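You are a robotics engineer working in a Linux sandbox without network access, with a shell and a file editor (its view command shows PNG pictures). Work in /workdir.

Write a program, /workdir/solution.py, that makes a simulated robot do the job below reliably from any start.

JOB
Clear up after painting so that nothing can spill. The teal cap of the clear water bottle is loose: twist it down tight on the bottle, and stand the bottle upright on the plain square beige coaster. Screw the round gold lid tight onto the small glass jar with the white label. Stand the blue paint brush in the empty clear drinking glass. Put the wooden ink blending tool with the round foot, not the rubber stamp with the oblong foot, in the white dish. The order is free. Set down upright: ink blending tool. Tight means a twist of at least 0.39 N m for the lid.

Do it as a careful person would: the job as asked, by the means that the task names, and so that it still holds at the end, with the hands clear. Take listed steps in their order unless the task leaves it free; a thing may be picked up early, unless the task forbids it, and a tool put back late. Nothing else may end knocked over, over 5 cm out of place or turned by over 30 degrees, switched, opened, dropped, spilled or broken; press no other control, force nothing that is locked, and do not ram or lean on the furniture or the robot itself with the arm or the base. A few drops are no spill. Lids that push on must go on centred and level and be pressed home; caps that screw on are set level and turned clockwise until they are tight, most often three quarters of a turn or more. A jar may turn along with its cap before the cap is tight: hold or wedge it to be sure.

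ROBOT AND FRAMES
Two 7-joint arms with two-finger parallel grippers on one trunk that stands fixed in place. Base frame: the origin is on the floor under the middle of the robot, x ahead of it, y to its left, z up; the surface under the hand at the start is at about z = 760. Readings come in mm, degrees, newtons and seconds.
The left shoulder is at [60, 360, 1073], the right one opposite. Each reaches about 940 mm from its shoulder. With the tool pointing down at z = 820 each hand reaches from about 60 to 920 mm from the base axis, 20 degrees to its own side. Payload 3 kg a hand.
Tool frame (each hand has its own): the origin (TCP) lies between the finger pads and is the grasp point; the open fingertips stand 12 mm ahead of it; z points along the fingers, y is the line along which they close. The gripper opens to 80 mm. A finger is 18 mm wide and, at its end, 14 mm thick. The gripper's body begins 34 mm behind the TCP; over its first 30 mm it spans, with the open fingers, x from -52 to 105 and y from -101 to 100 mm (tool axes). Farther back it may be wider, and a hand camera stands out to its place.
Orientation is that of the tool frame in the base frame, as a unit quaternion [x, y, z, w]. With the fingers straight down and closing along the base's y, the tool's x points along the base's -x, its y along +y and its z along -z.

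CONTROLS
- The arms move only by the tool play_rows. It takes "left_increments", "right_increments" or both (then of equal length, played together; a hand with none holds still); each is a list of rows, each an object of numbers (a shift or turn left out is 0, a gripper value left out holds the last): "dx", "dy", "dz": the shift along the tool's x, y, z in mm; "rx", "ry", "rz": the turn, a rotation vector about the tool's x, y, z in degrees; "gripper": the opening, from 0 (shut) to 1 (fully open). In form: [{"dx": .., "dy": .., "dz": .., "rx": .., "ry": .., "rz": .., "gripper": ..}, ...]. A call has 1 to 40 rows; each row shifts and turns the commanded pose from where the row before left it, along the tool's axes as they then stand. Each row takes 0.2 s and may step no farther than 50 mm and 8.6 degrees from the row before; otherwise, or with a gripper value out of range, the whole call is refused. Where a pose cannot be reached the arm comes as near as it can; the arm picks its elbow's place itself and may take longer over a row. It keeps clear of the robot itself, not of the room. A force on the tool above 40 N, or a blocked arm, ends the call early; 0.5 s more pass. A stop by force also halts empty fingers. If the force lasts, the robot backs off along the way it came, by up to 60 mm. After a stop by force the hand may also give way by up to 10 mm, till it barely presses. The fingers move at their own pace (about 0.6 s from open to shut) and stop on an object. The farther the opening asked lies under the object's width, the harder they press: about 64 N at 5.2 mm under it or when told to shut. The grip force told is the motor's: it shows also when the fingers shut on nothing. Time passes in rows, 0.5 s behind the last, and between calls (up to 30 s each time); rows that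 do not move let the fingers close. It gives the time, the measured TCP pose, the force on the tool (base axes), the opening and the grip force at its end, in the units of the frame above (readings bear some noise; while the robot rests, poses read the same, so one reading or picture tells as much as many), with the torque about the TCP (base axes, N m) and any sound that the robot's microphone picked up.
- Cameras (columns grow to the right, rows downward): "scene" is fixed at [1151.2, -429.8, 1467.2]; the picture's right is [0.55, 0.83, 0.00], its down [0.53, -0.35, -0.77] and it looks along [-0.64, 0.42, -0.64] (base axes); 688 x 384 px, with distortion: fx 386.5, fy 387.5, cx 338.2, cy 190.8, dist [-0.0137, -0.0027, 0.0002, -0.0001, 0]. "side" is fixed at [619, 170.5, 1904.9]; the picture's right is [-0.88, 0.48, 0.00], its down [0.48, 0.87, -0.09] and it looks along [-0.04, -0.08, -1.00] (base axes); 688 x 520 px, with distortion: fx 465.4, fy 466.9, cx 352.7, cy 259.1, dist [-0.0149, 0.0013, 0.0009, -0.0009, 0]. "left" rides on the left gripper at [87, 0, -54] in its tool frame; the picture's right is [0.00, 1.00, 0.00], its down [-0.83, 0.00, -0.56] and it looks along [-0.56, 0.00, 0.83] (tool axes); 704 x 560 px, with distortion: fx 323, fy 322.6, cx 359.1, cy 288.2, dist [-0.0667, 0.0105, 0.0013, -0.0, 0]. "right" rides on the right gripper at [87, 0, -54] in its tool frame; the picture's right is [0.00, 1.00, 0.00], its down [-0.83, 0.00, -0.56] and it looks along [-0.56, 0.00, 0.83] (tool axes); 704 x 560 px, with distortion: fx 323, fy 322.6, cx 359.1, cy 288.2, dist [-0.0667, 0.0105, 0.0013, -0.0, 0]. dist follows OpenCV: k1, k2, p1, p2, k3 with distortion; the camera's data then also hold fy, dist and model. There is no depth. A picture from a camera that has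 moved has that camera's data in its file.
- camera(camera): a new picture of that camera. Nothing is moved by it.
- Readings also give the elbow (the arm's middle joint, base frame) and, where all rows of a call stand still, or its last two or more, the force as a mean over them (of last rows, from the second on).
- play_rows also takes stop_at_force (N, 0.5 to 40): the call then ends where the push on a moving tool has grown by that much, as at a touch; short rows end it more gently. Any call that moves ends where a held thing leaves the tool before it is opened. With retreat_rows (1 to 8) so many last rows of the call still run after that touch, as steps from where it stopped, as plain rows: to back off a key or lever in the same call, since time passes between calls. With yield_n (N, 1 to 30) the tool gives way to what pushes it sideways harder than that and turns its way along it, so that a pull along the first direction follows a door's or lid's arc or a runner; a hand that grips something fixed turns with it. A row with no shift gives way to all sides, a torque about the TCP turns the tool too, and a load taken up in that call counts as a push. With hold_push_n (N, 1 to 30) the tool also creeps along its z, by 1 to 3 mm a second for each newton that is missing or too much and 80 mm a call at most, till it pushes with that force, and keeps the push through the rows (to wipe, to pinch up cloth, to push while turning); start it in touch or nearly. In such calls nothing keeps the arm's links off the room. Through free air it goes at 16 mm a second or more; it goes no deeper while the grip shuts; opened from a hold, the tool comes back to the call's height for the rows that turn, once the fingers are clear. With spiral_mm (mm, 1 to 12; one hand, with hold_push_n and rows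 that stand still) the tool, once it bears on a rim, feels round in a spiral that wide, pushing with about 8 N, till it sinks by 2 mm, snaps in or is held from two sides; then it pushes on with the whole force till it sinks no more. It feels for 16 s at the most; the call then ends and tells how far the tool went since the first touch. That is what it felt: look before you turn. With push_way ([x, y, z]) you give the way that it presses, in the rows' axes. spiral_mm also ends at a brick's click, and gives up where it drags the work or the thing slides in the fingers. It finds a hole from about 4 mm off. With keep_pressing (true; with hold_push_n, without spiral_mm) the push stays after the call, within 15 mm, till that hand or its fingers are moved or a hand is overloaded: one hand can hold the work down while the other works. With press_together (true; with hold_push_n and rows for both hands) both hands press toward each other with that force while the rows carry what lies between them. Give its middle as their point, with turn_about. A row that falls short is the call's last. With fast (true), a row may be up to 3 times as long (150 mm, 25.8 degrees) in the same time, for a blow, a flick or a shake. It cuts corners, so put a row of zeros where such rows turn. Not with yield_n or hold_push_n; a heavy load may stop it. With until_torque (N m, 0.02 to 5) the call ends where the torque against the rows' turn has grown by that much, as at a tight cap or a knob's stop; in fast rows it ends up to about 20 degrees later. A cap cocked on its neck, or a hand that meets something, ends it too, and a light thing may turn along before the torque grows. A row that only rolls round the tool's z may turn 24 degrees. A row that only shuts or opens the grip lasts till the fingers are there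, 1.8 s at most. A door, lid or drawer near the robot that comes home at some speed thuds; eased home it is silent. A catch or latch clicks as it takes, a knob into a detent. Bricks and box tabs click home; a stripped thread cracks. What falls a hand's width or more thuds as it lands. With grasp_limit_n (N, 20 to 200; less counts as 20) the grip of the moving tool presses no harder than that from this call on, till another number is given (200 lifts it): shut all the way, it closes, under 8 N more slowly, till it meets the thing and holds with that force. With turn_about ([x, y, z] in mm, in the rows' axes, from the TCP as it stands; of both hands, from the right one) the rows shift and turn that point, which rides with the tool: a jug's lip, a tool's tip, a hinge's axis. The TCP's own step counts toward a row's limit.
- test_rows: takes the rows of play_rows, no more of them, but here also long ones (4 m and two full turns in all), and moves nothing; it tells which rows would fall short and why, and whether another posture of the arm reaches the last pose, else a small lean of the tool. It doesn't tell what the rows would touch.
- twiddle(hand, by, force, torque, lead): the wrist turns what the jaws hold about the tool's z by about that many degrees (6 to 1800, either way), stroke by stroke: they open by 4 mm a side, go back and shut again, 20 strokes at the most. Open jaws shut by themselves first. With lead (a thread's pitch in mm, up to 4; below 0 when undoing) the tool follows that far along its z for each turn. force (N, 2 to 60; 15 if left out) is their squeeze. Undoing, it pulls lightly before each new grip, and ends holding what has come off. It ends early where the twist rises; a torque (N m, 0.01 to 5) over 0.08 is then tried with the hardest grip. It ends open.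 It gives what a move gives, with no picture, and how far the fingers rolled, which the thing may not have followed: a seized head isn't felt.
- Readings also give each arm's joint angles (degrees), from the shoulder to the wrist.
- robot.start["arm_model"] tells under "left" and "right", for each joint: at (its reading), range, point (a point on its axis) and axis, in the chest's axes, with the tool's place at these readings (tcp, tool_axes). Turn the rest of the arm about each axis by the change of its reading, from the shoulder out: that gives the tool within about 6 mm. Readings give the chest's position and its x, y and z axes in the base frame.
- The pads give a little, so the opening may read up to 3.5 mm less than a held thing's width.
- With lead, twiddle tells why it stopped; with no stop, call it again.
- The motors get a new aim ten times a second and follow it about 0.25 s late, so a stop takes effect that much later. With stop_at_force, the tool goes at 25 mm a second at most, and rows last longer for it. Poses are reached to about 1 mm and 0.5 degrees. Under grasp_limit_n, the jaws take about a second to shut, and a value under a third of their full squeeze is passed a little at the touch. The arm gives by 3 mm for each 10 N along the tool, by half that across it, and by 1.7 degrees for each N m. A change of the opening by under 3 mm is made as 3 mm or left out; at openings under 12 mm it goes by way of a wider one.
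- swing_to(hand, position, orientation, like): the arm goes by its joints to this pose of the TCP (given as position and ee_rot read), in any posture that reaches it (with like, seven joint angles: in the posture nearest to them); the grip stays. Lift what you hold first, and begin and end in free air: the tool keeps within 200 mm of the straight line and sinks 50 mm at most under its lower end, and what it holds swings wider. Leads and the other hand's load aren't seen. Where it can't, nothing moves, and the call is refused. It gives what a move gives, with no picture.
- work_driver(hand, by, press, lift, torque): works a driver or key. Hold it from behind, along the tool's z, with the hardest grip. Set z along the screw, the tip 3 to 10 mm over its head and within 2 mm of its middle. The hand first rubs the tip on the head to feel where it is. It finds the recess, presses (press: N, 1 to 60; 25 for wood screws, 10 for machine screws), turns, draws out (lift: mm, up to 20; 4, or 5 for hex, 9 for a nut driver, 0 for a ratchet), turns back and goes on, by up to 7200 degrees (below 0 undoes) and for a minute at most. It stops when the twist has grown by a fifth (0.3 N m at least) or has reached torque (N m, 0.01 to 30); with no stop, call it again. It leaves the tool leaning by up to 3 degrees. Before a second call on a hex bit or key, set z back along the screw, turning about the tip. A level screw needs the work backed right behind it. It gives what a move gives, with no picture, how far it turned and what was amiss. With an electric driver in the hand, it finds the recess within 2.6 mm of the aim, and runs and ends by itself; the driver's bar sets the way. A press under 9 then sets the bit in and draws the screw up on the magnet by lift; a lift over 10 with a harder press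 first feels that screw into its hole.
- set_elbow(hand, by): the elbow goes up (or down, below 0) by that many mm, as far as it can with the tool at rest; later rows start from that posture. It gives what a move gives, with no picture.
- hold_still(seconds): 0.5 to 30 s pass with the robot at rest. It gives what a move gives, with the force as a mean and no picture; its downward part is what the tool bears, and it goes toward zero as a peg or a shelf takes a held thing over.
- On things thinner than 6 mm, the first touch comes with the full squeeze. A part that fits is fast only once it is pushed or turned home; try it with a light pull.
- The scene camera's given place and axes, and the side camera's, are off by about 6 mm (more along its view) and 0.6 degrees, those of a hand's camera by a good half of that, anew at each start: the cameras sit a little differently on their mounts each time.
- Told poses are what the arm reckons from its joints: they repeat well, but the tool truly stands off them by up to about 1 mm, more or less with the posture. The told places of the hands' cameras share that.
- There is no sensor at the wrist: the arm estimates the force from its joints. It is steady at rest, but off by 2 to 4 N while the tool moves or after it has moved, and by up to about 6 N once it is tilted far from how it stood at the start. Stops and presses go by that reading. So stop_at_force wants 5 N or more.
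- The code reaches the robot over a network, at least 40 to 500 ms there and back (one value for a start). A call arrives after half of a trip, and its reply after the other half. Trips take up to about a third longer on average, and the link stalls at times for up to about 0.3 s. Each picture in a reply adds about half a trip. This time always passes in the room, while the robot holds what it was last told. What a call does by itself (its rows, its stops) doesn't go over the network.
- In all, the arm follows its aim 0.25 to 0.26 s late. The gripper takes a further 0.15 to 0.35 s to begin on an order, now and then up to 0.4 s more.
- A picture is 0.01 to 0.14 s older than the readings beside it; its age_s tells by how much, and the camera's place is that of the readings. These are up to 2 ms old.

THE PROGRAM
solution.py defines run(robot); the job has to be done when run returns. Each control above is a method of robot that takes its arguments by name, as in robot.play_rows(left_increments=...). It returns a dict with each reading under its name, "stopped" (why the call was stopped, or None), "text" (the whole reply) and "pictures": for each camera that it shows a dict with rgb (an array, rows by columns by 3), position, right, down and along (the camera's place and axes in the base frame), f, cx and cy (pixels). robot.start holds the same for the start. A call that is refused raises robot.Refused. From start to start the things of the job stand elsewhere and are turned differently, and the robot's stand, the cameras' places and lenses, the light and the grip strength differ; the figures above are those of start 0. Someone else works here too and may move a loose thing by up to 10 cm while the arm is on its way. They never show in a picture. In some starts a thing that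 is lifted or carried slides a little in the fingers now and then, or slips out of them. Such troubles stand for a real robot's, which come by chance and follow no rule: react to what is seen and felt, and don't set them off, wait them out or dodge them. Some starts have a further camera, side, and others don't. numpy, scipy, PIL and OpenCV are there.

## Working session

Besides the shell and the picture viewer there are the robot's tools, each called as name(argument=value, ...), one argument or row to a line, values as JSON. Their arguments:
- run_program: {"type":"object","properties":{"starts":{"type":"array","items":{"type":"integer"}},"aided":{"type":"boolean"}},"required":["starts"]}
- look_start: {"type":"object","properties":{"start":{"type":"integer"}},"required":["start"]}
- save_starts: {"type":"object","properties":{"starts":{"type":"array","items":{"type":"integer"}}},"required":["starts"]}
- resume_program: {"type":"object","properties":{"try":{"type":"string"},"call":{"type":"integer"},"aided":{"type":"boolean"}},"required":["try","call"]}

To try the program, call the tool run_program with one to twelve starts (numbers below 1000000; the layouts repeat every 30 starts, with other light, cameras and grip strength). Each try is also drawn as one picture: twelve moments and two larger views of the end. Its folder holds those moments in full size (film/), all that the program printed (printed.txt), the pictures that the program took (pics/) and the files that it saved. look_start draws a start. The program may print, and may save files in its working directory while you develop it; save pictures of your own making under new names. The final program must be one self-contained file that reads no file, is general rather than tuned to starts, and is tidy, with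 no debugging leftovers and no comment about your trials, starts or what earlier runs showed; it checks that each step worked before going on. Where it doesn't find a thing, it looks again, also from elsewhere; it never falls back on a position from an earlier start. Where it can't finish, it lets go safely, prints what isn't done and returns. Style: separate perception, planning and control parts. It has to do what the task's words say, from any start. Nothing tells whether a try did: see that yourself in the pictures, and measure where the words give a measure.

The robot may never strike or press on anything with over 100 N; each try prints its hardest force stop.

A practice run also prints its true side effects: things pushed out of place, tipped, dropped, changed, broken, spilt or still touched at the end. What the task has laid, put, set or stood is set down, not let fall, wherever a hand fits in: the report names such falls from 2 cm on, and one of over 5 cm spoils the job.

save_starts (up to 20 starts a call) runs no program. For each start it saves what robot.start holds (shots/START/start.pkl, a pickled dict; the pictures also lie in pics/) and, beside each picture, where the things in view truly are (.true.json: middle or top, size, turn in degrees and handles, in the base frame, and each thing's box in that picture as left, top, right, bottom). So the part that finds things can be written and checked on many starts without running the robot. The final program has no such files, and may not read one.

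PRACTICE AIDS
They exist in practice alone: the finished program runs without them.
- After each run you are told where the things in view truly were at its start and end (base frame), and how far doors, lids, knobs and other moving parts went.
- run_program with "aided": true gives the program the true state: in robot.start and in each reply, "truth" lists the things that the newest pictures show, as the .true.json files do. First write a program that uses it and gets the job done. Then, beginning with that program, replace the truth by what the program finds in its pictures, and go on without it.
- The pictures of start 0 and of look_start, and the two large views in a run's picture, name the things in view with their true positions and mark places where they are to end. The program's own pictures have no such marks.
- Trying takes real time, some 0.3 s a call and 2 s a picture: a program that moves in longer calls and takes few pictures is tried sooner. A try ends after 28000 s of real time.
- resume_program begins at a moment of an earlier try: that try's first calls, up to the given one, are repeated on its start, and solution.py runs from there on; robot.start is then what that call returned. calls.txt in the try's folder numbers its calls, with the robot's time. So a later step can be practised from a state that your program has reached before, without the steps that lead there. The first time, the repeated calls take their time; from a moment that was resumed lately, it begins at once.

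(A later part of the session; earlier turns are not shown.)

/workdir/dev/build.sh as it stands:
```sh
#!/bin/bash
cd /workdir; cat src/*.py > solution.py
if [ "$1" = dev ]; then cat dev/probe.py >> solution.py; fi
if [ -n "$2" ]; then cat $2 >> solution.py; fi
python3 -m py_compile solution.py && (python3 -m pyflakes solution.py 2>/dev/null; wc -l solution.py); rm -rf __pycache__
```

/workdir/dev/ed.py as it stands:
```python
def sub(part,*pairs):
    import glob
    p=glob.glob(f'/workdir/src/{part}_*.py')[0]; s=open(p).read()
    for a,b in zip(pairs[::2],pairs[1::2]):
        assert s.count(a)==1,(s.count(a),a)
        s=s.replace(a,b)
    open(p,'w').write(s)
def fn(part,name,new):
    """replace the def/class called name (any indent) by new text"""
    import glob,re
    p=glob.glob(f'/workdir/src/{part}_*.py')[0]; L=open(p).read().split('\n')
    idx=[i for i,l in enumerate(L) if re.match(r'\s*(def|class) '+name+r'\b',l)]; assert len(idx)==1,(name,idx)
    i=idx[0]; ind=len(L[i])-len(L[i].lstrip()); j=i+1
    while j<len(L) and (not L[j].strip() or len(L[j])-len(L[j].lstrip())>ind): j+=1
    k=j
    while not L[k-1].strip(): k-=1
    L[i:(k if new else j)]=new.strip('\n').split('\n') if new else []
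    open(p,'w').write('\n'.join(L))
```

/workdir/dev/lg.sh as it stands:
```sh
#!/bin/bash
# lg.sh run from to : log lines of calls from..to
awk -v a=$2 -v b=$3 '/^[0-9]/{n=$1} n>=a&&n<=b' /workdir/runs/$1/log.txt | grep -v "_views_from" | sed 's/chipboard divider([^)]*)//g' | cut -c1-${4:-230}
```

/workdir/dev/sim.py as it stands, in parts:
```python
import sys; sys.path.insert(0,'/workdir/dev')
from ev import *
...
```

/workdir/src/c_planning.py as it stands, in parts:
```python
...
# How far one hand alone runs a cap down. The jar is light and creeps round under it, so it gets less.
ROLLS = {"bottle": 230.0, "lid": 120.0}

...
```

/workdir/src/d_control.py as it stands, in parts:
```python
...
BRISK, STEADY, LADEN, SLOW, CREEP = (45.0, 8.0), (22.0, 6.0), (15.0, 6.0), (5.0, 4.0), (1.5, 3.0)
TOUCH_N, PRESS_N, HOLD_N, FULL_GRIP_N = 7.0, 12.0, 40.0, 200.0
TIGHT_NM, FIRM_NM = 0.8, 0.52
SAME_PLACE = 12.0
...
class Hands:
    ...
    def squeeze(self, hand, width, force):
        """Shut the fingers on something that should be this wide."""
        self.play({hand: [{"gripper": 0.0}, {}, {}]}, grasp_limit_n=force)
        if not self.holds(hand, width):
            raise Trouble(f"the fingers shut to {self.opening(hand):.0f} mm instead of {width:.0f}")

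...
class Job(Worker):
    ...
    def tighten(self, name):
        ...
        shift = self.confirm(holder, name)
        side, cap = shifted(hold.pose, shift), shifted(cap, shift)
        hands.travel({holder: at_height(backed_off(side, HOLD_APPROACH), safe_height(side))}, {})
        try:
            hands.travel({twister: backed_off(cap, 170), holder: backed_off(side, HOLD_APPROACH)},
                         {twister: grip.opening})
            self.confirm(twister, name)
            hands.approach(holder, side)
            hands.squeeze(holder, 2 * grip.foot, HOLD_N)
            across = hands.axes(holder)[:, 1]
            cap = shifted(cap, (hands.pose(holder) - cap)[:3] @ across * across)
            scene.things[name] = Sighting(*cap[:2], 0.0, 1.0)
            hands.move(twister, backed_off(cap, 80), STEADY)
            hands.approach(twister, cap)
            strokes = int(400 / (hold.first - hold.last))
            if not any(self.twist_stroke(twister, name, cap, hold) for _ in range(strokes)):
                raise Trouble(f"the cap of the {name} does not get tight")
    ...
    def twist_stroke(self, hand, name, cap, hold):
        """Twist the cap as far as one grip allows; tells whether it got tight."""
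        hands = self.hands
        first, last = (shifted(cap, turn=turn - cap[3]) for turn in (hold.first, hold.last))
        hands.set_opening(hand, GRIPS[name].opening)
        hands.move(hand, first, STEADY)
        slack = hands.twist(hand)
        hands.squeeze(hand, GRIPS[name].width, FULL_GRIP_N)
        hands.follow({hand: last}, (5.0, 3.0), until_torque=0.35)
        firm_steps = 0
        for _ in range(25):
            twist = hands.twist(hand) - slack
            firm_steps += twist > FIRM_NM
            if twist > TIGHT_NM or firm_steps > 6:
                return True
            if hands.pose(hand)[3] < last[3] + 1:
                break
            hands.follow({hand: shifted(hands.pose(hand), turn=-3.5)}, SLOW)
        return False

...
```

```bash
cd /workdir; cat > dev/jy.py <<'E'
import sys,re
for d in sys.argv[1:]:
    out=[]; last=None
    for l in open(d+'/log.txt'):
        if l.startswith('  '): continue
        m=re.search(r' jar\(([-\d ]+)\)',l)
        if m:
            y=float(m.group(1).split()[3])
            if last is not None and abs((y-last+180)%360-180)>0.9: out.append('%s:%s %+.0f'%(l.split()[0],l.split()[2].replace('twist_stroke','ts').replace('tighten','t')[-16:],(y-last+180)%360-180))
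            last=y
    print(d[-2:],'; '.join(out))
E
python3 dev/jy.py runs/018_*; dev/lg.sh 018_start83 110 160 200 | grep -v FIND
```

```text
63 113:lid_on.roll_down -2; 135:ts.squeeze -1; 144:t.ts -1; 145:t.ts -1; 149:t.ts -2; 150:t.set_opening +2
65 221:lid_on.roll_down -7; 244:ts.squeeze +1; 245:t.ts -1; 247:ts.move +1; 258:t.ts -1; 259:t.ts -1; 262:ts.set_opening +1; 266:t.ts -2; 269:t.set_opening +2
67 132:lid_on.roll_down -8; 146:t.squeeze -1; 160:t.ts -1; 161:t.ts -2; 164:t.ts -1; 165:t.set_opening -1
72 113:_lid_on.seat_lid -1; 116:lid_on.roll_down -7; 155:set_down.lower -1; 169:t.squeeze -1; 181:ts.squeeze -1; 182:t.ts -2; 183:t.ts -1; 185:t.ts -1; 188:t.ts -1; 189:t.set_opening +2
74 117:at_lid.feel_down +1; 118:lid_on.roll_down -1; 119:lid_on.roll_down -3; 130:carry.move -1; 158:t.ts -1; 159:t.ts -1; 160:t.ts -1; 161:t.ts -3; 162:t.ts -1; 166:t.ts -2; 167:t.set_opening +2; 180:carry.move +1; 181:set_down.lower -1
75 
78 119:lid_on.roll_down -3; 146:t.ts -1; 147:t.ts -1; 149:t.ts -1; 150:t.ts -5; 151:t.ts -3; 152:t.ts -2; 153:t.set_opening +2
79 150:lid_on.roll_down -8; 152:down.set_opening -1; 177:t.ts -1; 178:t.ts -1; 179:t.ts -1; 180:t.ts -2; 181:t.ts -1; 183:t.ts -3; 184:t.ts -2; 185:t.set_opening +2; 188:t.set_opening +2
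80 115:lid_on.roll_down -7; 144:t.ts -1; 146:t.ts -1; 149:t.ts -3; 150:t.ts -5; 151:t.ts -3; 152:t.ts -2; 153:t.set_opening +1
82 116:lid_on.roll_down -6; 143:t.ts -1; 144:t.ts -1; 149:t.ts -2; 150:t.ts -2; 151:t.set_opening +1; 154:t.set_opening +2
83 114:lid_on.roll_down +1; 115:lid_on.roll_down -13; 143:t.ts -1; 145:t.ts -1; 148:t.ts -3; 149:t.ts -4; 150:t.ts -3; 151:t.ts -3; 152:t.ts -1; 153:t.set_opening +3; 154:t.move -1; 155:t.move +1; 156:t.set_opening -1
85 119:lid_on.roll_down -3; 131:set_down.lower -1; 132:lower.feel_down +1; 146:t.squeeze -1; 168:t.ts -1; 170:t.ts -1; 171:t.ts -3; 172:ts.set_opening +1; 175:t.ts -1; 176:t.ts -2; 177:t.ts -1; 178:t.set_opening +1
110 232s seat_lid.move  R[428.6 -126.1 876.5|315 12] F2 -0 2 Tz0.06/-0.10 o46.2 lid(430 -127 869 25 12)
111 234s seat_lid.move  R[428.6 -126.9 869.1|315 12] F0 1 1 Tz0.03/-0.11 o46.2 lid(430 -128 862 25 12)
112 239s put_lid_on.seat_lid  R[434.1 -131.9 858.0|315 0] F-0 1 2 Tz-0.13/-0.06 o46.2 J6 6 25 149 -7 25 -98 jar(435 -133 804 -150 1) lid(434 -132 850 25 1)
113 241s seat_lid.feel_down  R[434.2 -131.9 854.7|315 0] F2 0 2 Tz-0.04/-0.05 o46.2 J6 7 24 149 -8 24 -97 jar(434 -132 804 -150 0) lid(434 -132 847 25 0) !! TOUCH
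114 243s put_lid_on.roll_down  R[434.9 -131.8 854.5|315 0] F-0 -2 12 Tz0.02/-0.05 o46.2 jar(435 -132 804 -149 0) lid(435 -132 847 25 0)
115 247s put_lid_on.roll_down  R[435.9 -131.1 853.3|195 0] F-0 2 11 Tz0.09/-0.04 o46.2 J19 7 12 149 -4 24 19 jar(436 -131 804 -162 0) lid(436 -131 846 -95 0)
116 248s put_lid_on.roll_down  R[434.3 -131.6 853.6|195 0] F2 0 2 Tz0.17/-0.03 o46.2 jar(435 -132 804 -162 0) lid(435 -132 846 -95 0)
117 250s roll_down.set_opening  R[434.2 -131.6 853.6|195 0] F1 0 1 Tz0.19/-0.03 o66.2 
118 251s roll_down.move  R[434.1 -131.5 887.6|195 0] F-0 1 1 Tz0.01/0.07 o66.2 
119 253s rise.move  R[434.6 -132.1 1010.3|195 -0] F2 1 1 Tz-0.01/0.23 o66.2 
120 256s tighten.travel  L[330.0 600.0 1119.8|180 -0] F0 -1 1 Tz0.05/0.23 o79.6 J-18 -38 -20 145 -12 72 -30 R[434.9 -132.2 1018.1|110 15] F2 2 2 Tz0.23/0.05 o80.0 J12 -16 14 144 24 52 81 
121 0s confirm.look_at CAM 
122 259s tighten.travel  R[448.0 -171.0 1052.4|110 83] F2 3 2 Tz0.36/0.00 o80.0 J8 2 -10 137 68 99 37 
123 264s tighten.travel  L[402.6 -50.5 1026.9|110 -30] F-1 1 -1 Tz0.03/0.47 o65.6 J46 -7 5 143 34 18 -48 R[448.2 -172.4 1050.8|110 83] F2 1 -1 Tz0.47/0.03 o80.0 J8 2 -10 138 69 99 37 
124 266s travel.approach  L[403.3 -49.5 997.5|110 -30] F-2 2 2 Tz0.17/0.46 o65.6 
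125 271s travel.approach  R[448.4 -172.3 932.0|110 83] F2 0 2 Tz0.40/0.16 o80.0 J7 19 -8 135 70 95 23 
126 277s travel.approach  R[447.7 -171.9 819.6|110 83] F3 2 1 Tz0.49/0.09 o80.0 J8 37 -8 128 72 92 13 
127 0s confirm.look_at CAM 
128 280s tighten.approach  R[434.0 -133.0 814.5|110 83] F3 0 1 Tz0.67/0.08 o80.0 J10 36 -5 130 76 89 13 
129 282s tighten.squeeze  R[434.4 -132.9 814.6|110 83] F4 -1 4 Tz0.65/0.09 o55.2 jar(434 -132 804 -162 0) lid(434 -132 846 -95 0)
130 284s tighten.move  L[420.4 -92.6 919.2|110 -30] F0 1 3 Tz0.08/0.64 o65.6 
131 288s tighten.approach  L[432.1 -130.7 849.2|110 -30] F-0 1 3 Tz-0.03/0.60 o65.6 J42 29 17 123 63 -1 -78 jar(433 -132 804 -162 0) lid(433 -132 846 -95 0)
132 290s twist_stroke.move  L[433.8 -129.5 850.1|140 -29] F1 2 -1 Tz0.00/0.55 o65.6 
133 292s twist_stroke.squeeze  L[433.2 -130.6 850.3|140 -30] F-3 -0 -0 Tz0.03/0.61 o45.8 jar(434 -132 804 -162 0) lid(434 -132 846 -95 0)
134 297s tighten.twist_stroke  L[434.0 -129.6 849.6|80 -30] F2 3 0 Tz-0.09/0.52 o45.8 J34 28 19 122 50 18 -96 jar(433 -132 804 -162 0) lid(433 -132 845 -155 0)
135 299s twist_stroke.set_opening  L[432.8 -129.9 850.7|80 -30] F-0 2 -1 Tz0.05/0.55 o66.0 
136 302s twist_stroke.move  L[433.6 -130.3 849.4|140 -30] F-1 1 -0 Tz0.01/0.47 o66.0 J81 32 -19 124 61 -4 -35 
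137 304s twist_stroke.squeeze  L[433.4 -130.6 849.5|140 -30] F-1 0 -1 Tz-0.09/0.45 o46.2 lid(433 -131 845 -155 0)
138 310s tighten.twist_stroke  L[433.9 -129.9 848.6|80 -30] F2 2 2 Tz-0.03/0.41 o46.2 J33 28 20 122 50 18 -97 jar(433 -131 804 -162 0) lid(433 -132 845 146 0)
139 312s twist_stroke.set_opening  L[433.8 -130.0 849.8|80 -30] F2 2 0 Tz-0.14/0.44 o66.2 jar(433 -132 804 -162 0)
140 314s twist_stroke.move  L[432.4 -130.2 849.9|140 -30] F-1 -0 -1 Tz0.10/0.27 o66.2 J81 32 -19 124 61 -3 -34 
141 316s twist_stroke.squeeze  L[432.4 -130.2 849.6|140 -30] F-1 0 -1 Tz0.05/0.26 o46.0 
142 320s tighten.twist_stroke  L[432.7 -129.6 849.2|111 -30] F-1 3 -0 Tz-0.26/0.72 o46.0 J41 29 19 124 62 -2 -77 lid(433 -132 844 116 0) !! stopped in row 13 (left hand): the torque grew by the amount
143 321s tighten.twist_stroke  L[433.0 -129.3 849.2|109 -30] F-1 -1 0 Tz0.53/0.03 o46.0 jar(433 -132 804 -163 0) lid(433 -132 844 114 0)
144 323s tighten.twist_stroke  L[433.1 -129.5 849.2|105 -30] F1 2 -1 Tz0.53/-0.02 o46.0 lid(433 -132 844 111 0)
145 324s tighten.twist_stroke  L[433.1 -130.0 849.2|102 -30] F1 3 -0 Tz0.54/-0.17 o46.0 jar(432 -133 804 -164 0) lid(433 -132 844 107 0)
146 325s tighten.twist_stroke  L[433.1 -129.9 849.1|98 -30] F3 4 0 Tz0.48/-0.19 o46.0 lid(433 -132 844 104 0)
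147 326s tighten.twist_stroke  L[433.2 -129.9 849.1|95 -30] F2 2 0 Tz0.60/-0.19 o46.0 jar(432 -132 804 -164 0) lid(432 -132 844 101 0)
148 327s tighten.twist_stroke  L[433.7 -129.2 849.2|91 -30] F-0 4 2 Tz0.77/-0.27 o46.0 jar(432 -132 804 -167 0) lid(433 -132 844 97 0)
149 329s tighten.twist_stroke  L[433.7 -129.9 849.1|87 -31] F1 2 2 Tz0.28/0.02 o46.0 jar(432 -133 804 -171 0) lid(433 -133 844 93 0)
150 330s tighten.twist_stroke  L[433.5 -130.2 849.1|84 -30] F4 3 0 Tz0.29/-0.07 o46.0 jar(432 -133 804 -174 0) lid(432 -133 844 90 0)
151 332s tighten.twist_stroke  L[433.8 -129.3 848.9|81 -30] F3 2 0 Tz0.83/-0.50 o46.0 jar(432 -132 804 -177 0) lid(432 -132 844 87 0)
152 333s tighten.twist_stroke  L[434.1 -129.7 848.9|79 -30] F4 2 1 Tz1.32/-0.90 o46.0 jar(433 -132 804 -178 0) lid(433 -132 844 86 0)
153 335s tighten.set_opening  L[433.1 -129.7 849.1|76 -30] F-1 1 1 Tz0.09/0.43 o66.0 jar(433 -131 804 -175 0) lid(433 -131 844 89 0)
154 336s tighten.move  L[437.6 -110.4 883.1|76 -31] F-0 0 -2 Tz-0.20/0.42 o66.0 jar(433 -131 804 -176 0)
155 338s tighten.move  L[397.1 -31.1 1032.3|110 -30] F-1 2 -1 Tz-0.05/0.42 o66.0 jar(433 -131 804 -175 0)
156 340s tighten.set_opening  R[433.5 -132.6 814.7|110 83] F3 2 -0 Tz0.41/-0.01 o79.8 jar(433 -131 804 -176 0)
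157 341s tighten.move  R[448.4 -172.4 820.1|110 83] F3 3 -0 Tz0.59/-0.07 o79.8 
158 343s rise.move  R[447.7 -171.8 1051.3|110 83] F3 0 -2 Tz0.32/-0.15 o79.8 
159 347s tighten.travel  L[328.7 600.2 1118.4|180 -0] F0 -1 1 Tz0.07/0.03 o66.0 J-30 -36 -10 145 -6 71 -36 R[329.2 -600.5 1119.2|180 -0] F2 0 2 Tz0.03/0.07 o79.8 J-6 -42 -30 145 -20 74 -24 
```

```bash
cd /workdir; cat > /tmp/e.py <<'E'
import sys; sys.path.insert(0,'/workdir/dev')
from ed import *
sub('c','ROLLS = {"bottle": 230.0, "lid": 120.0}','ROLLS = {"bottle": 230.0, "lid": 72.0}')
sub('d','TOUCH_N, PRESS_N, HOLD_N, FULL_GRIP_N = 7.0, 12.0, 40.0, 200.0\n','TOUCH_N, PRESS_N, FULL_GRIP_N = 7.0, 12.0, 200.0\nHOLD_N = {"bottle": 45.0, "closed jar": 60.0}\n',
'hands.squeeze(holder, 2 * grip.foot, HOLD_N)','hands.squeeze(holder, 2 * grip.foot, HOLD_N[name])',
'firm_steps > 6','firm_steps > 4')
E
python3 /tmp/e.py; sed -i "s/S.brush_in_hand(sc,/S.axis_in_hand(sc,'brush',/" dev/sim.py; grep -n 'in_hand' dev/sim.py; sed -n '/def carry_to/,/^$/p' src/d_control.py; for r in runs/018_*; do echo -n "${r: -2} "; grep -B1 'tighten.set_opening' $r/log.txt | grep twist_stroke | sed -E 's/.*(Tz[^ ]*).*/\1/' | tr '\n' ' '; done
```

```text
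27:    if p: out.append(str(S.plan_standing(sc,p[0],S.brush_in_hand(T['brush'],p[1]))[0][3:].round()))
    def carry_to(self, hand, target, plan, looking_height):
        """Carry the load over a target, following that if it was moved; gives the pose to set it down at."""
        for _ in range(3):
            pose = required(plan(), f"there is no room for the hand at the {target}")
            self.carry(hand, pose, looking_height)
            shift = self.look_at(hand, target)
            if shift is not None and np.linalg.norm(shift) < SAME_PLACE:
                return shifted(pose, shift)
            if shift is None and self.look_at(hand, target, 125.0) is None:
                self.hands.rise(hand, STEADY)
                required(self.look_at(hand, target, 125.0), f"the {target} is no longer seen")
        raise Trouble(f"the {target} does not stay in its place")

63 Tz0.86/-0.70 Tz1.42/-0.96 65 Tz1.41/-1.53 Tz0.97/-1.27 67 Tz0.80/-0.72 Tz0.97/-0.93 72 Tz0.92/-0.63 Tz1.17/-0.62 74 Tz1.15/-0.94 Tz1.20/-0.71 75 Tz0.77/-0.72 78 Tz0.86/-0.63 Tz1.01/-0.74 79 Tz0.57/-0.51 Tz1.08/-1.40 80 Tz0.93/-0.88 Tz0.85/-0.73 82 Tz0.67/-0.50 Tz0.95/-0.69 83 Tz0.84/-0.32 Tz1.32/-0.90 85 Tz0.62/-0.84 Tz0.73/-0.65 
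```

```bash
cd /workdir; grep -n 'ROLLS =\|HOLD_N\|firm_steps >\|CHANNEL_STEP =\|around = ' src/*.py; sed -i "s/S.brush_in_hand(T\['brush'\],p\[1\])/S.axis_in_hand(sc,'brush',p[1])/" dev/sim.py
dev/build.sh dev; ls runs | tail -3
```

```text
src/b_perception.py:17:CHANNEL_STEP = np.float32(1 / 4096)
src/b_perception.py:336:    around = middle + look.patch @ own[:2]
src/c_planning.py:331:ROLLS = {"bottle": 230.0, "lid": 72.0}
src/d_control.py:8:HOLD_N = {"bottle": 45.0, "closed jar": 60.0}
src/d_control.py:508:            hands.squeeze(holder, 2 * grip.foot, HOLD_N[name])
src/d_control.py:539:            if twist > TIGHT_NM or firm_steps > 4:
1719 solution.py
018_start82
018_start83
018_start85
```

run_program(
  starts=[60,84,88,105,95,61,62,66,70,113],
  aided=true,
)

```text
start 60: the program ran to its end; ended at 553 s after 243 calls; force stops 0; side effects: none; picture: runs/019_start60/film.png
truly, at the start (base frame, mm): water bottle middle [543.0, 130.0, 844.0], turned -130.0 degrees; chipboard blank middle [557.0, 229.0, 762.0], turned -167.0 degrees; clip jar middle [673.0, -335.0, 804.0], turned -154.0 degrees; paint brush middle [755.0, -207.0, 764.0], turned 87.0 degrees; water jar top [694.0, 133.0, 769.0], turned 64.0 degrees; ink blending tool middle [744.0, 13.0, 795.0], turned -13.0 degrees; sponge dish middle [619.0, 448.0, 776.0], turned -143.0 degrees; lid middle [543.0, 130.0, 926.0], turned -130.0 degrees; brush water glass middle [694.0, 133.0, 810.0], turned 64.0 degrees; lid middle [620.0, -220.0, 767.0], turned -90.0 degrees
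truly, at the end (base frame, mm): water bottle middle [557.0, 228.0, 848.0], turned -141.0 degrees; chipboard blank middle [557.0, 229.0, 762.0], turned -167.0 degrees; clip jar middle [676.0, -332.0, 804.0], turned -157.0 degrees; paint brush middle [711.0, 151.0, 857.0], turned -129.0 degrees; water jar top [694.0, 133.0, 769.0], turned 64.0 degrees; ink blending tool middle [617.0, 448.0, 799.0], turned -12.0 degrees; sponge dish middle [619.0, 448.0, 776.0], turned -143.0 degrees; rubber stamp middle [840.0, 10.0, 792.0], turned -90.0 degrees; brush water glass middle [694.0, 133.0, 810.0], turned 64.0 degrees; label print button middle [912.0, 490.0, 822.0], slid to -0.0 (shut 0.0, open 2.0); sponge middle [795.0, 395.0, 776.0]; lid middle [557.0, 228.0, 927.0], turned -51.0 degrees; lid middle [676.0, -332.0, 844.0], turned 91.0 degrees; ink pad lid middle [840.0, 110.0, 776.0], turned -90.0 degrees; label printer middle [918.0, 490.0, 790.0], turned -90.0 degrees; ink pad middle [840.0, 110.0, 768.0], turned -90.0 degrees
truly, parts that move: label print button slides from 0 (shut) to 2 (open) mm: -0 at the start, -0 to -0 on the way, -0 at the end; stapler arm turns from 0 (shut) to 9 (open) degrees: -0 at the start, -0 to -0 on the way, -0 at the end
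The job is done.

start 84: the program ran to its end; ended at 573 s after 228 calls; force stops 0; side effects: none; picture: runs/019_start84/film.png
truly, at the start (base frame, mm): water bottle middle [646.0, -54.0, 844.0], turned 20.0 degrees; chipboard blank middle [550.0, 95.0, 762.0], turned -74.0 degrees; clip jar middle [750.0, -224.0, 804.0], turned 111.0 degrees; paint brush middle [726.0, -420.0, 764.0], turned -178.0 degrees; water jar top [753.0, 167.0, 769.0], turned 174.0 degrees; ink blending tool middle [540.0, -340.0, 795.0], turned 20.0 degrees; sponge dish middle [624.0, 226.0, 776.0], turned 170.0 degrees; lid middle [646.0, -54.0, 926.0], turned 20.0 degrees; brush water glass middle [753.0, 167.0, 810.0], turned 174.0 degrees; lid middle [620.0, -270.0, 767.0], turned -90.0 degrees; ink pad lid middle [840.0, 170.0, 776.0], turned -90.0 degrees; ink pad middle [840.0, 170.0, 768.0], turned -90.0 degrees; ink pad lid middle [840.0, 60.0, 776.0], turned -90.0 degrees; ink pad middle [840.0, 60.0, 768.0], turned -90.0 degrees; sponge middle [795.0, 345.0, 776.0]; rubber stamp middle [840.0, -40.0, 792.0], turned -90.0 degrees
truly, at the end (base frame, mm): water bottle middle [550.0, 94.0, 848.0], turned -8.0 degrees; chipboard blank middle [550.0, 95.0, 762.0], turned -74.0 degrees; clip jar middle [751.0, -222.0, 804.0], turned 110.0 degrees; paint brush middle [760.0, 191.0, 857.0], turned -104.0 degrees; water jar top [753.0, 167.0, 769.0], turned 174.0 degrees; ink blending tool middle [623.0, 226.0, 799.0], turned 20.0 degrees; sponge dish middle [624.0, 226.0, 776.0], turned 170.0 degrees; lid middle [550.0, 94.0, 927.0], turned 82.0 degrees; lid middle [751.0, -222.0, 844.0], turned 90.0 degrees; sponge middle [795.0, 345.0,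 776.0]; rubber stamp middle [840.0, -40.0, 792.0], turned -90.0 degrees; brush water glass middle [753.0, 167.0, 810.0], turned 174.0 degrees; label print button middle [912.0, 440.0, 822.0], slid to -0.0 (shut 0.0, open 2.0); ink pad lid middle [840.0, 60.0, 776.0], turned -90.0 degrees; ink pad middle [840.0, 60.0, 768.0], turned -90.0 degrees
truly, parts that move: label print button slides from 0 (shut) to 2 (open) mm: -0 at the start, -0 to -0 on the way, -0 at the end; hutch drawer slides from 0 (shut) to 164 (open) mm: 0 at the start, 0 to 0 on the way, 0 at the end
The job is done.

start 88: the program ran to its end; ended at 569 s after 246 calls; force stops 0; side effects: none; picture: runs/019_start88/film.png
truly, at the start (base frame, mm): water bottle middle [576.0, -98.0, 844.0], turned -67.0 degrees; chipboard blank middle [587.0, 94.0, 762.0], turned 173.0 degrees; clip jar middle [677.0, -64.0, 804.0], turned 109.0 degrees; paint brush middle [773.0, -312.0, 764.0], turned -68.0 degrees; water jar top [731.0, 78.0, 769.0], turned 157.0 degrees; ink blending tool middle [534.0, -20.0, 795.0], turned -132.0 degrees; sponge dish middle [668.0, 375.0, 776.0], turned 20.0 degrees; lid middle [576.0, -98.0, 926.0], turned -67.0 degrees; lid middle [620.0, -220.0, 767.0], turned -90.0 degrees; brush water glass middle [731.0, 78.0, 810.0], turned 157.0 degrees; sponge middle [795.0, 395.0, 776.0]; ink pad lid middle [840.0, 220.0, 776.0], turned -90.0 degrees; ink pad middle [840.0, 220.0, 768.0], turned -90.0 degrees; ink pad lid middle [840.0, 110.0, 776.0], turned -90.0 degrees; ink pad middle [840.0, 110.0, 768.0], turned -90.0 degrees
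truly, at the end (base frame, mm): water bottle middle [589.0, 92.0, 848.0], turned -73.0 degrees; chipboard blank middle [587.0, 94.0, 762.0], turned 173.0 degrees; clip jar middle [679.0, -64.0, 804.0], turned 106.0 degrees; paint brush middle [733.0, 103.0, 857.0], turned -91.0 degrees; water jar top [731.0, 78.0, 769.0], turned 157.0 degrees; ink blending tool middle [666.0, 376.0, 799.0], turned -133.0 degrees; sponge dish middle [668.0, 375.0, 776.0], turned 20.0 degrees; lid middle [589.0, 92.0, 927.0], turned 17.0 degrees; lid middle [679.0, -64.0, 844.0], turned 118.0 degrees; brush water glass middle [731.0, 78.0, 810.0], turned 157.0 degrees; sponge middle [795.0, 395.0, 776.0]; rubber stamp middle [840.0, 10.0, 792.0], turned -90.0 degrees; label print button middle [912.0, 490.0, 822.0], slid to -0.0 (shut 0.0, open 2.0); ink pad lid middle [840.0, 110.0, 776.0], turned -90.0 degrees; ink pad middle [840.0, 110.0, 768.0], turned -90.0 degrees
truly, parts that move: label print button slides from 0 (shut) to 2 (open) mm: -0 at the start, -0 to -0 on the way, -0 at the end; hutch drawer slides from 0 (shut) to 164 (open) mm: 0 at the start, 0 to 0 on the way, 0 at the end
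Looking again, because a move was stopped: stopped in row 5 (right hand): the held thing left the tool; the commanded pose is now the measured one.
The job is done.

start 105: the program ran to its end; ended at 693 s after 330 calls; force stops 0; side effects: none; picture: runs/019_start105/film.png
truly, at the start (base frame, mm): water bottle middle [617.0, 62.0, 844.0], turned 46.0 degrees; chipboard blank middle [435.0, 212.0, 762.0], turned 1.0 degrees; clip jar middle [643.0, -223.0, 804.0], turned -176.0 degrees; paint brush middle [784.0, -12.0, 764.0], turned 5.0 degrees; water jar top [621.0, 230.0, 769.0], turned -77.0 degrees; ink blending tool middle [519.0, 103.0, 795.0], turned 180.0 degrees; sponge dish middle [492.0, 564.0, 776.0], turned -99.0 degrees; lid middle [617.0, 62.0, 926.0], turned 46.0 degrees; brush water glass middle [621.0, 230.0, 810.0], turned -77.0 degrees; ink pad lid middle [740.0, 270.0, 776.0], turned -90.0 degrees; ink pad middle [740.0, 270.0, 768.0], turned -90.0 degrees; ink pad lid middle [740.0, 160.0, 776.0], turned -90.0 degrees; ink pad middle [740.0, 160.0, 768.0], turned -90.0 degrees; lid middle [520.0, -170.0, 767.0], turned -90.0 degrees; sponge middle [695.0, 445.0, 776.0]; tape dispenser middle [1040.0, -200.0, 1048.0], turned -10.0 degrees
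truly, at the end (base frame, mm): water bottle middle [435.0, 213.0, 848.0], turned 37.0 degrees; chipboard blank middle [435.0, 212.0, 762.0], turned 1.0 degrees; clip jar middle [644.0, -222.0, 804.0], turned -177.0 degrees; paint brush middle [609.0, 208.0, 857.0], turned 60.0 degrees; water jar top [621.0, 230.0, 769.0], turned -77.0 degrees; ink blending tool middle [489.0, 562.0, 799.0], turned 180.0 degrees; sponge dish middle [492.0, 564.0, 776.0], turned -99.0 degrees; lid middle [644.0, -222.0, 844.0], turned 94.0 degrees; sponge middle [695.0, 445.0, 776.0]; label print button middle [812.0, 540.0, 822.0], slid to -0.0 (shut 0.0, open 2.0); lid middle [435.0, 213.0, 927.0], turned 127.0 degrees; rubber stamp middle [740.0, 60.0, 792.0], turned -90.0 degrees; spray bottle trigger middle [975.0, 576.0, 985.0], turned to -0.0 degrees (shut 0.0, open 20.0); brush water glass middle [621.0, 230.0, 810.0], turned -77.0 degrees; label printer middle [818.0, 540.0, 790.0], turned -90.0 degrees; chipboard divider middle [815.0, -84.0, 761.0], turned -88.0 degrees
truly, parts that move: label print button slides from 0 (shut) to 2 (open) mm: -0 at the start, -0 to -0 on the way, -0 at the end; spray bottle trigger turns from 0 (shut) to 20 (open) degrees: -0 at the start, -0 to -0 on the way, -0 at the end; stapler arm turns from 0 (shut) to 9 (open) degrees: -0 at the start, -0 to -0 on the way, -0 at the end; hutch drawer slides from 0 (shut) to 164 (open) mm: 0 at the start, 0 to 0 on the way, 0 at the end
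Looking again, because the lid does not sink onto the jar.
The job is done.

start 95: the program ran to its end; ended at 475 s after 209 calls; force stops 0; side effects: none; picture: runs/019_start95/film.png
truly, at the start (base frame, mm): water bottle middle [684.0, -122.0, 844.0], turned 49.0 degrees; chipboard blank middle [564.0, 305.0, 762.0], turned -163.0 degrees; clip jar middle [642.0, -23.0, 804.0], turned -151.0 degrees; paint brush middle [648.0, -360.0, 764.0], turned -31.0 degrees; water jar top [607.0, 85.0, 769.0], turned 80.0 degrees; ink blending tool middle [592.0, -253.0, 795.0], turned 70.0 degrees; sponge dish middle [438.0, 396.0, 776.0], turned -85.0 degrees; lid middle [684.0, -122.0, 926.0], turned 49.0 degrees; lid middle [520.0, -220.0, 767.0], turned -90.0 degrees; brush water glass middle [607.0, 85.0, 810.0], turned 80.0 degrees; ink pad lid middle [740.0, 220.0, 776.0], turned -90.0 degrees; ink pad middle [740.0, 220.0, 768.0], turned -90.0 degrees; ink pad lid middle [740.0, 110.0, 776.0], turned -90.0 degrees; ink pad middle [740.0, 110.0, 768.0], turned -90.0 degrees; sponge middle [695.0, 395.0, 776.0]; chipboard divider middle [815.0, -244.0, 761.0], turned -90.0 degrees
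truly, at the end (base frame, mm): water bottle middle [565.0, 306.0, 848.0], turned 45.0 degrees; chipboard blank middle [564.0, 305.0, 762.0], turned -162.0 degrees; clip jar middle [643.0, -21.0, 804.0], turned -155.0 degrees; paint brush middle [614.0, 109.0, 857.0], turned -109.0 degrees; water jar top [607.0, 85.0, 769.0], turned 80.0 degrees; ink blending tool middle [437.0, 394.0, 799.0], turned 70.0 degrees; sponge dish middle [438.0, 396.0, 776.0], turned -85.0 degrees; lid middle [565.0, 306.0, 927.0], turned 138.0 degrees; lid middle [643.0, -21.0, 844.0], turned 112.0 degrees; brush water glass middle [607.0, 85.0, 810.0], turned 80.0 degrees; label print button middle [812.0, 490.0, 822.0], slid to -0.0 (shut 0.0, open 2.0); sponge middle [695.0, 395.0, 776.0]; rubber stamp middle [740.0, 10.0, 792.0], turned -90.0 degrees; spray bottle trigger middle [975.0, 527.0, 985.0], turned to -0.0 degrees (shut 0.0, open 20.0); ink pad lid middle [740.0, 110.0, 776.0], turned -90.0 degrees; label printer middle [818.0, 490.0, 790.0], turned -90.0 degrees
truly, parts that move: label print button slides from 0 (shut) to 2 (open) mm: -0 at the start, -0 to -0 on the way, -0 at the end; spray bottle trigger turns from 0 (shut) to 20 (open) degrees: -0 at the start, -0 to -0 on the way, -0 at the end; top desk drawer slides from 0 (shut) to 400 (open) mm: 0 at the start, 0 to 0 on the way, 0 at the end; stapler arm turns from 0 (shut) to 9 (open) degrees: -0 at the start, -0 to -0 on the way, -0 at the end; hutch drawer slides from 0 (shut) to 164 (open) mm: 0 at the start, 0 to 0 on the way, 0 at the end
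The job is done.

start 61: the program ran to its end; ended at 505 s after 209 calls; force stops 0; side effects: none; picture: runs/019_start61/film.png
truly, at the start (base frame, mm): water bottle middle [481.0, 31.0, 844.0], turned -88.0 degrees; chipboard blank middle [522.0, 123.0, 762.0], turned -84.0 degrees; clip jar middle [483.0, -287.0, 804.0], turned 141.0 degrees; paint brush middle [650.0, -334.0, 764.0], turned -87.0 degrees; water jar top [639.0, 127.0, 769.0], turned 122.0 degrees; ink blending tool middle [599.0, -123.0, 795.0], turned 47.0 degrees; sponge dish middle [514.0, 264.0, 776.0], turned -94.0 degrees; lid middle [481.0, 31.0, 926.0], turned -88.0 degrees; brush water glass middle [639.0, 127.0, 810.0], turned 122.0 degrees; lid middle [570.0, -220.0, 767.0], turned -90.0 degrees
truly, at the end (base frame, mm): water bottle middle [521.0, 121.0, 848.0], turned -96.0 degrees; chipboard blank middle [522.0, 123.0, 762.0], turned -84.0 degrees; clip jar middle [483.0, -285.0, 804.0], turned 135.0 degrees; paint brush middle [629.0, 149.0, 857.0], turned -68.0 degrees; water jar top [639.0, 127.0, 769.0], turned 122.0 degrees; ink blending tool middle [513.0, 263.0, 799.0], turned 46.0 degrees; sponge dish middle [514.0, 264.0, 776.0], turned -94.0 degrees; lid middle [521.0, 121.0, 927.0], turned -6.0 degrees; brush water glass middle [639.0, 127.0, 810.0], turned 122.0 degrees; sponge middle [745.0, 395.0, 776.0]; rubber stamp middle [790.0, 10.0, 792.0], turned -90.0 degrees; label print button middle [862.0, 490.0, 822.0], slid to -0.0 (shut 0.0, open 2.0); lid middle [483.0, -285.0, 844.0], turned 95.0 degrees; ink pad lid middle [790.0, 110.0, 776.0], turned -90.0 degrees; ink pad middle [790.0, 110.0, 768.0], turned -90.0 degrees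; spray bottle trigger middle [1025.0, 527.0, 985.0], turned to -0.0 degrees (shut 0.0, open 20.0)
truly, parts that move: label print button slides from 0 (shut) to 2 (open) mm: -0 at the start, -0 to -0 on the way, -0 at the end; spray bottle trigger turns from 0 (shut) to 20 (open) degrees: -0 at the start, -0 to -0 on the way, -0 at the end; top desk drawer slides from 0 (shut) to 400 (open) mm: 0 at the start, 0 to 0 on the way, 0 at the end
The job is done.

start 62: the program ran to its end; ended at 611 s after 236 calls; force stops 0; side effects: none; picture: runs/019_start62/film.png
truly, at the start (base frame, mm): water bottle middle [676.0, -165.0, 844.0], turned 106.0 degrees; chipboard blank middle [494.0, 129.0, 762.0], turned 119.0 degrees; clip jar middle [547.0, -2.0, 804.0], turned -123.0 degrees; paint brush middle [651.0, -356.0, 764.0], turned -47.0 degrees; water jar top [602.0, 123.0, 769.0], turned -74.0 degrees; ink blending tool middle [513.0, -213.0, 795.0], turned 2.0 degrees; sponge dish middle [552.0, 339.0, 776.0], turned 65.0 degrees; lid middle [676.0, -165.0, 926.0], turned 106.0 degrees; lid middle [570.0, -220.0, 767.0], turned -90.0 degrees; brush water glass middle [602.0, 123.0, 810.0], turned -74.0 degrees; chipboard divider middle [865.0, -244.0, 761.0], turned -90.0 degrees; washi tape roll middle [800.0, -470.0, 767.0], turned -90.0 degrees; chipboard divider middle [865.0, -354.0, 761.0], turned -92.0 degrees; ink pad lid middle [790.0, 220.0, 776.0], turned -90.0 degrees; ink pad lid middle [790.0, 110.0, 776.0], turned -90.0 degrees; chipboard divider middle [865.0, -134.0, 761.0], turned -88.0 degrees
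truly, at the end (base frame, mm): water bottle middle [493.0, 129.0, 848.0], turned 88.0 degrees; chipboard blank middle [494.0, 129.0, 762.0], turned 119.0 degrees; clip jar middle [551.0, -3.0, 804.0], turned -130.0 degrees; paint brush middle [597.0, 147.0, 857.0], turned -80.0 degrees; water jar top [602.0, 123.0, 769.0], turned -74.0 degrees; ink blending tool middle [549.0, 339.0, 799.0], turned 2.0 degrees; sponge dish middle [552.0, 339.0, 776.0], turned 65.0 degrees; lid middle [551.0, -3.0, 844.0], turned 134.0 degrees; lid middle [493.0, 129.0, 927.0], turned -179.0 degrees; brush water glass middle [602.0, 123.0, 810.0], turned -74.0 degrees; sponge middle [745.0, 395.0, 776.0]; label print button middle [862.0, 490.0, 822.0], slid to -0.0 (shut 0.0, open 2.0); rubber stamp middle [790.0, 10.0, 792.0], turned -90.0 degrees; ink pad lid middle [790.0, 110.0, 776.0], turned -90.0 degrees; ink pad middle [790.0, 110.0, 768.0], turned -90.0 degrees; label printer middle [868.0, 490.0, 790.0], turned -90.0 degrees
truly, parts that move: label print button slides from 0 (shut) to 2 (open) mm: -0 at the start, -0 to -0 on the way, -0 at the end; top desk drawer slides from 0 (shut) to 400 (open) mm: 0 at the start, 0 to 0 on the way, 0 at the end; stapler arm turns from 0 (shut) to 9 (open) degrees: -0 at the start, -0 to -0 on the way, -0 at the end
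The job is done.

start 66: the program ran to its end; ended at 545 s after 222 calls; force stops 0; side effects: none; picture: runs/019_start66/film.png
truly, at the start (base frame, mm): water bottle middle [654.0, -9.0, 844.0], turned 11.0 degrees; chipboard blank middle [629.0, 172.0, 762.0], turned -176.0 degrees; clip jar middle [611.0, -266.0, 804.0], turned 68.0 degrees; paint brush middle [692.0, -259.0, 764.0], turned 78.0 degrees; water jar top [685.0, 288.0, 769.0], turned -94.0 degrees; ink blending tool middle [506.0, -89.0, 795.0], turned -17.0 degrees; sponge dish middle [543.0, 502.0, 776.0], turned 115.0 degrees; lid middle [654.0, -9.0, 926.0], turned 10.0 degrees; lid middle [570.0, -170.0, 767.0], turned -90.0 degrees; brush water glass middle [685.0, 288.0, 810.0], turned -94.0 degrees; washi tape roll middle [800.0, -420.0, 767.0], turned -90.0 degrees
truly, at the end (base frame, mm): water bottle middle [634.0, 169.0, 848.0], turned 0.0 degrees; chipboard blank middle [629.0, 172.0, 762.0], turned -176.0 degrees; clip jar middle [612.0, -264.0, 804.0], turned 66.0 degrees; paint brush middle [687.0, 263.0, 857.0], turned 100.0 degrees; water jar top [685.0, 288.0, 769.0], turned -94.0 degrees; ink blending tool middle [542.0, 502.0, 799.0], turned -17.0 degrees; sponge dish middle [543.0, 502.0, 776.0], turned 115.0 degrees; lid middle [634.0, 169.0, 927.0], turned 90.0 degrees; lid middle [612.0, -264.0, 844.0], turned 110.0 degrees; sponge middle [745.0, 445.0, 776.0]; brush water glass middle [685.0, 288.0, 810.0], turned -94.0 degrees; label print button middle [862.0, 540.0, 822.0], slid to -0.0 (shut 0.0, open 2.0); rubber stamp middle [790.0, 60.0, 792.0], turned -90.0 degrees; ink pad lid middle [790.0, 270.0, 776.0], turned -90.0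 degrees; label printer middle [868.0, 540.0, 790.0], turned -90.0 degrees; ink pad lid middle [790.0, 160.0, 776.0], turned -90.0 degrees
truly, parts that move: label print button slides from 0 (shut) to 2 (open) mm: -0 at the start, -0 to -0 on the way, -0 at the end; stapler arm turns from 0 (shut) to 9 (open) degrees: -0 at the start, -0 to -0 on the way, -0 at the end
The job is done.

start 70: the program ran to its end; ended at 662 s after 253 calls; force stops 1, the hardest at 48 N; side effects: none; picture: runs/019_start70/film.png
truly, at the start (base frame, mm): water bottle middle [611.0, 36.0, 844.0], turned -141.0 degrees; chipboard blank middle [498.0, 118.0, 762.0], turned 94.0 degrees; clip jar middle [477.0, -56.0, 804.0], turned 7.0 degrees; paint brush middle [664.0, -266.0, 764.0], turned -30.0 degrees; water jar top [576.0, 276.0, 769.0], turned -151.0 degrees; ink blending tool middle [710.0, -28.0, 795.0], turned -46.0 degrees; sponge dish middle [597.0, 522.0, 776.0], turned 178.0 degrees; lid middle [611.0, 36.0, 926.0], turned -141.0 degrees; brush water glass middle [576.0, 276.0, 810.0], turned -151.0 degrees; lid middle [570.0, -170.0, 767.0], turned -90.0 degrees; sponge middle [745.0, 445.0, 776.0]; ink pad lid middle [790.0, 270.0, 776.0], turned -90.0 degrees; ink pad middle [790.0, 270.0, 768.0], turned -90.0 degrees
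truly, at the end (base frame, mm): water bottle middle [499.0, 126.0, 848.0], turned -144.0 degrees; chipboard blank middle [498.0, 118.0, 762.0], turned 94.0 degrees; clip jar middle [477.0, -53.0, 804.0], turned -5.0 degrees; paint brush middle [600.0, 281.0, 857.0], turned -169.0 degrees; water jar top [576.0, 276.0, 769.0], turned -151.0 degrees; ink blending tool middle [595.0, 522.0, 799.0], turned -46.0 degrees; sponge dish middle [597.0, 522.0, 776.0], turned 178.0 degrees; lid middle [499.0, 126.0, 927.0], turned -54.0 degrees; lid middle [477.0, -53.0, 844.0], turned 39.0 degrees; sponge middle [745.0, 445.0, 776.0]; brush water glass middle [576.0, 276.0, 810.0], turned -151.0 degrees; label print button middle [862.0, 540.0, 822.0], slid to -0.0 (shut 0.0, open 2.0); rubber stamp middle [790.0, 60.0, 792.0], turned -90.0 degrees; ink pad lid middle [790.0, 270.0, 776.0], turned -90.0 degrees; label printer middle [868.0, 540.0, 790.0], turned -90.0 degrees; ink pad lid middle [790.0, 160.0, 776.0], turned -90.0 degrees
truly, parts that move: label print button slides from 0 (shut) to 2 (open) mm: -0 at the start, -0 to -0 on the way, -0 at the end
Looking again, because a move was stopped: stopped in row 3 (left hand): the force on the tool passed its limit at 48 N (the readings are from after the stop); the commanded pose is now the measured one.
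The job is done.

start 113: the program ran to its end; ended at 480 s after 201 calls; force stops 0; side effects: none; picture: runs/019_start113/film.png
truly, at the start (base frame, mm): water bottle middle [573.0, 40.0, 844.0], turned -97.0 degrees; chipboard blank middle [598.0, 138.0, 762.0], turned 5.0 degrees; clip jar middle [435.0, -134.0, 804.0], turned -150.0 degrees; paint brush middle [583.0, -236.0, 764.0], turned -102.0 degrees; water jar top [626.0, 266.0, 769.0], turned 104.0 degrees; ink blending tool middle [447.0, 91.0, 795.0], turned 79.0 degrees; sponge dish middle [485.0, 382.0, 776.0], turned -59.0 degrees; lid middle [573.0, 40.0, 926.0], turned -97.0 degrees; brush water glass middle [626.0, 266.0, 810.0], turned 104.0 degrees; lid middle [520.0, -170.0, 767.0], turned -90.0 degrees; ink pad lid middle [740.0, 160.0, 776.0], turned -90.0 degrees; ink pad lid middle [740.0, 270.0, 776.0], turned -90.0 degrees; ink pad middle [740.0, 160.0, 768.0], turned -90.0 degrees; ink pad middle [740.0, 270.0, 768.0], turned -90.0 degrees; chipboard divider middle [815.0, -194.0, 761.0], turned -90.0 degrees; rubber stamp middle [740.0, 60.0, 792.0], turned -90.0 degrees
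truly, at the end (base frame, mm): water bottle middle [598.0, 138.0, 848.0], turned -105.0 degrees; chipboard blank middle [598.0, 138.0, 762.0], turned 5.0 degrees; clip jar middle [434.0, -132.0, 804.0], turned -152.0 degrees; paint brush middle [603.0, 255.0, 857.0], turned 21.0 degrees; water jar top [626.0, 266.0, 769.0], turned 104.0 degrees; ink blending tool middle [483.0, 382.0, 799.0], turned 79.0 degrees; sponge dish middle [485.0, 382.0, 776.0], turned -59.0 degrees; lid middle [598.0, 138.0, 927.0], turned -15.0 degrees; lid middle [434.0, -132.0, 844.0], turned 88.0 degrees; sponge middle [695.0, 445.0, 776.0]; label print button middle [812.0, 540.0, 822.0], slid to -0.0 (shut 0.0, open 2.0); rubber stamp middle [740.0, 60.0, 792.0], turned -90.0 degrees; brush water glass middle [626.0, 266.0, 810.0], turned 104.0 degrees; spray bottle trigger middle [975.0, 577.0, 985.0], turned to -0.0 degrees (shut 0.0, open 20.0); label printer middle [818.0, 540.0, 790.0], turned -90.0 degrees; chipboard divider middle [815.0, -84.0, 761.0], turned -88.0 degrees
truly, parts that move: label print button slides from 0 (shut) to 2 (open) mm: -0 at the start, -0 to -0 on the way, -0 at the end; spray bottle trigger turns from 0 (shut) to 20 (open) degrees: -0 at the start, -0 to -0 on the way, -0 at the end
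The job is done.
```

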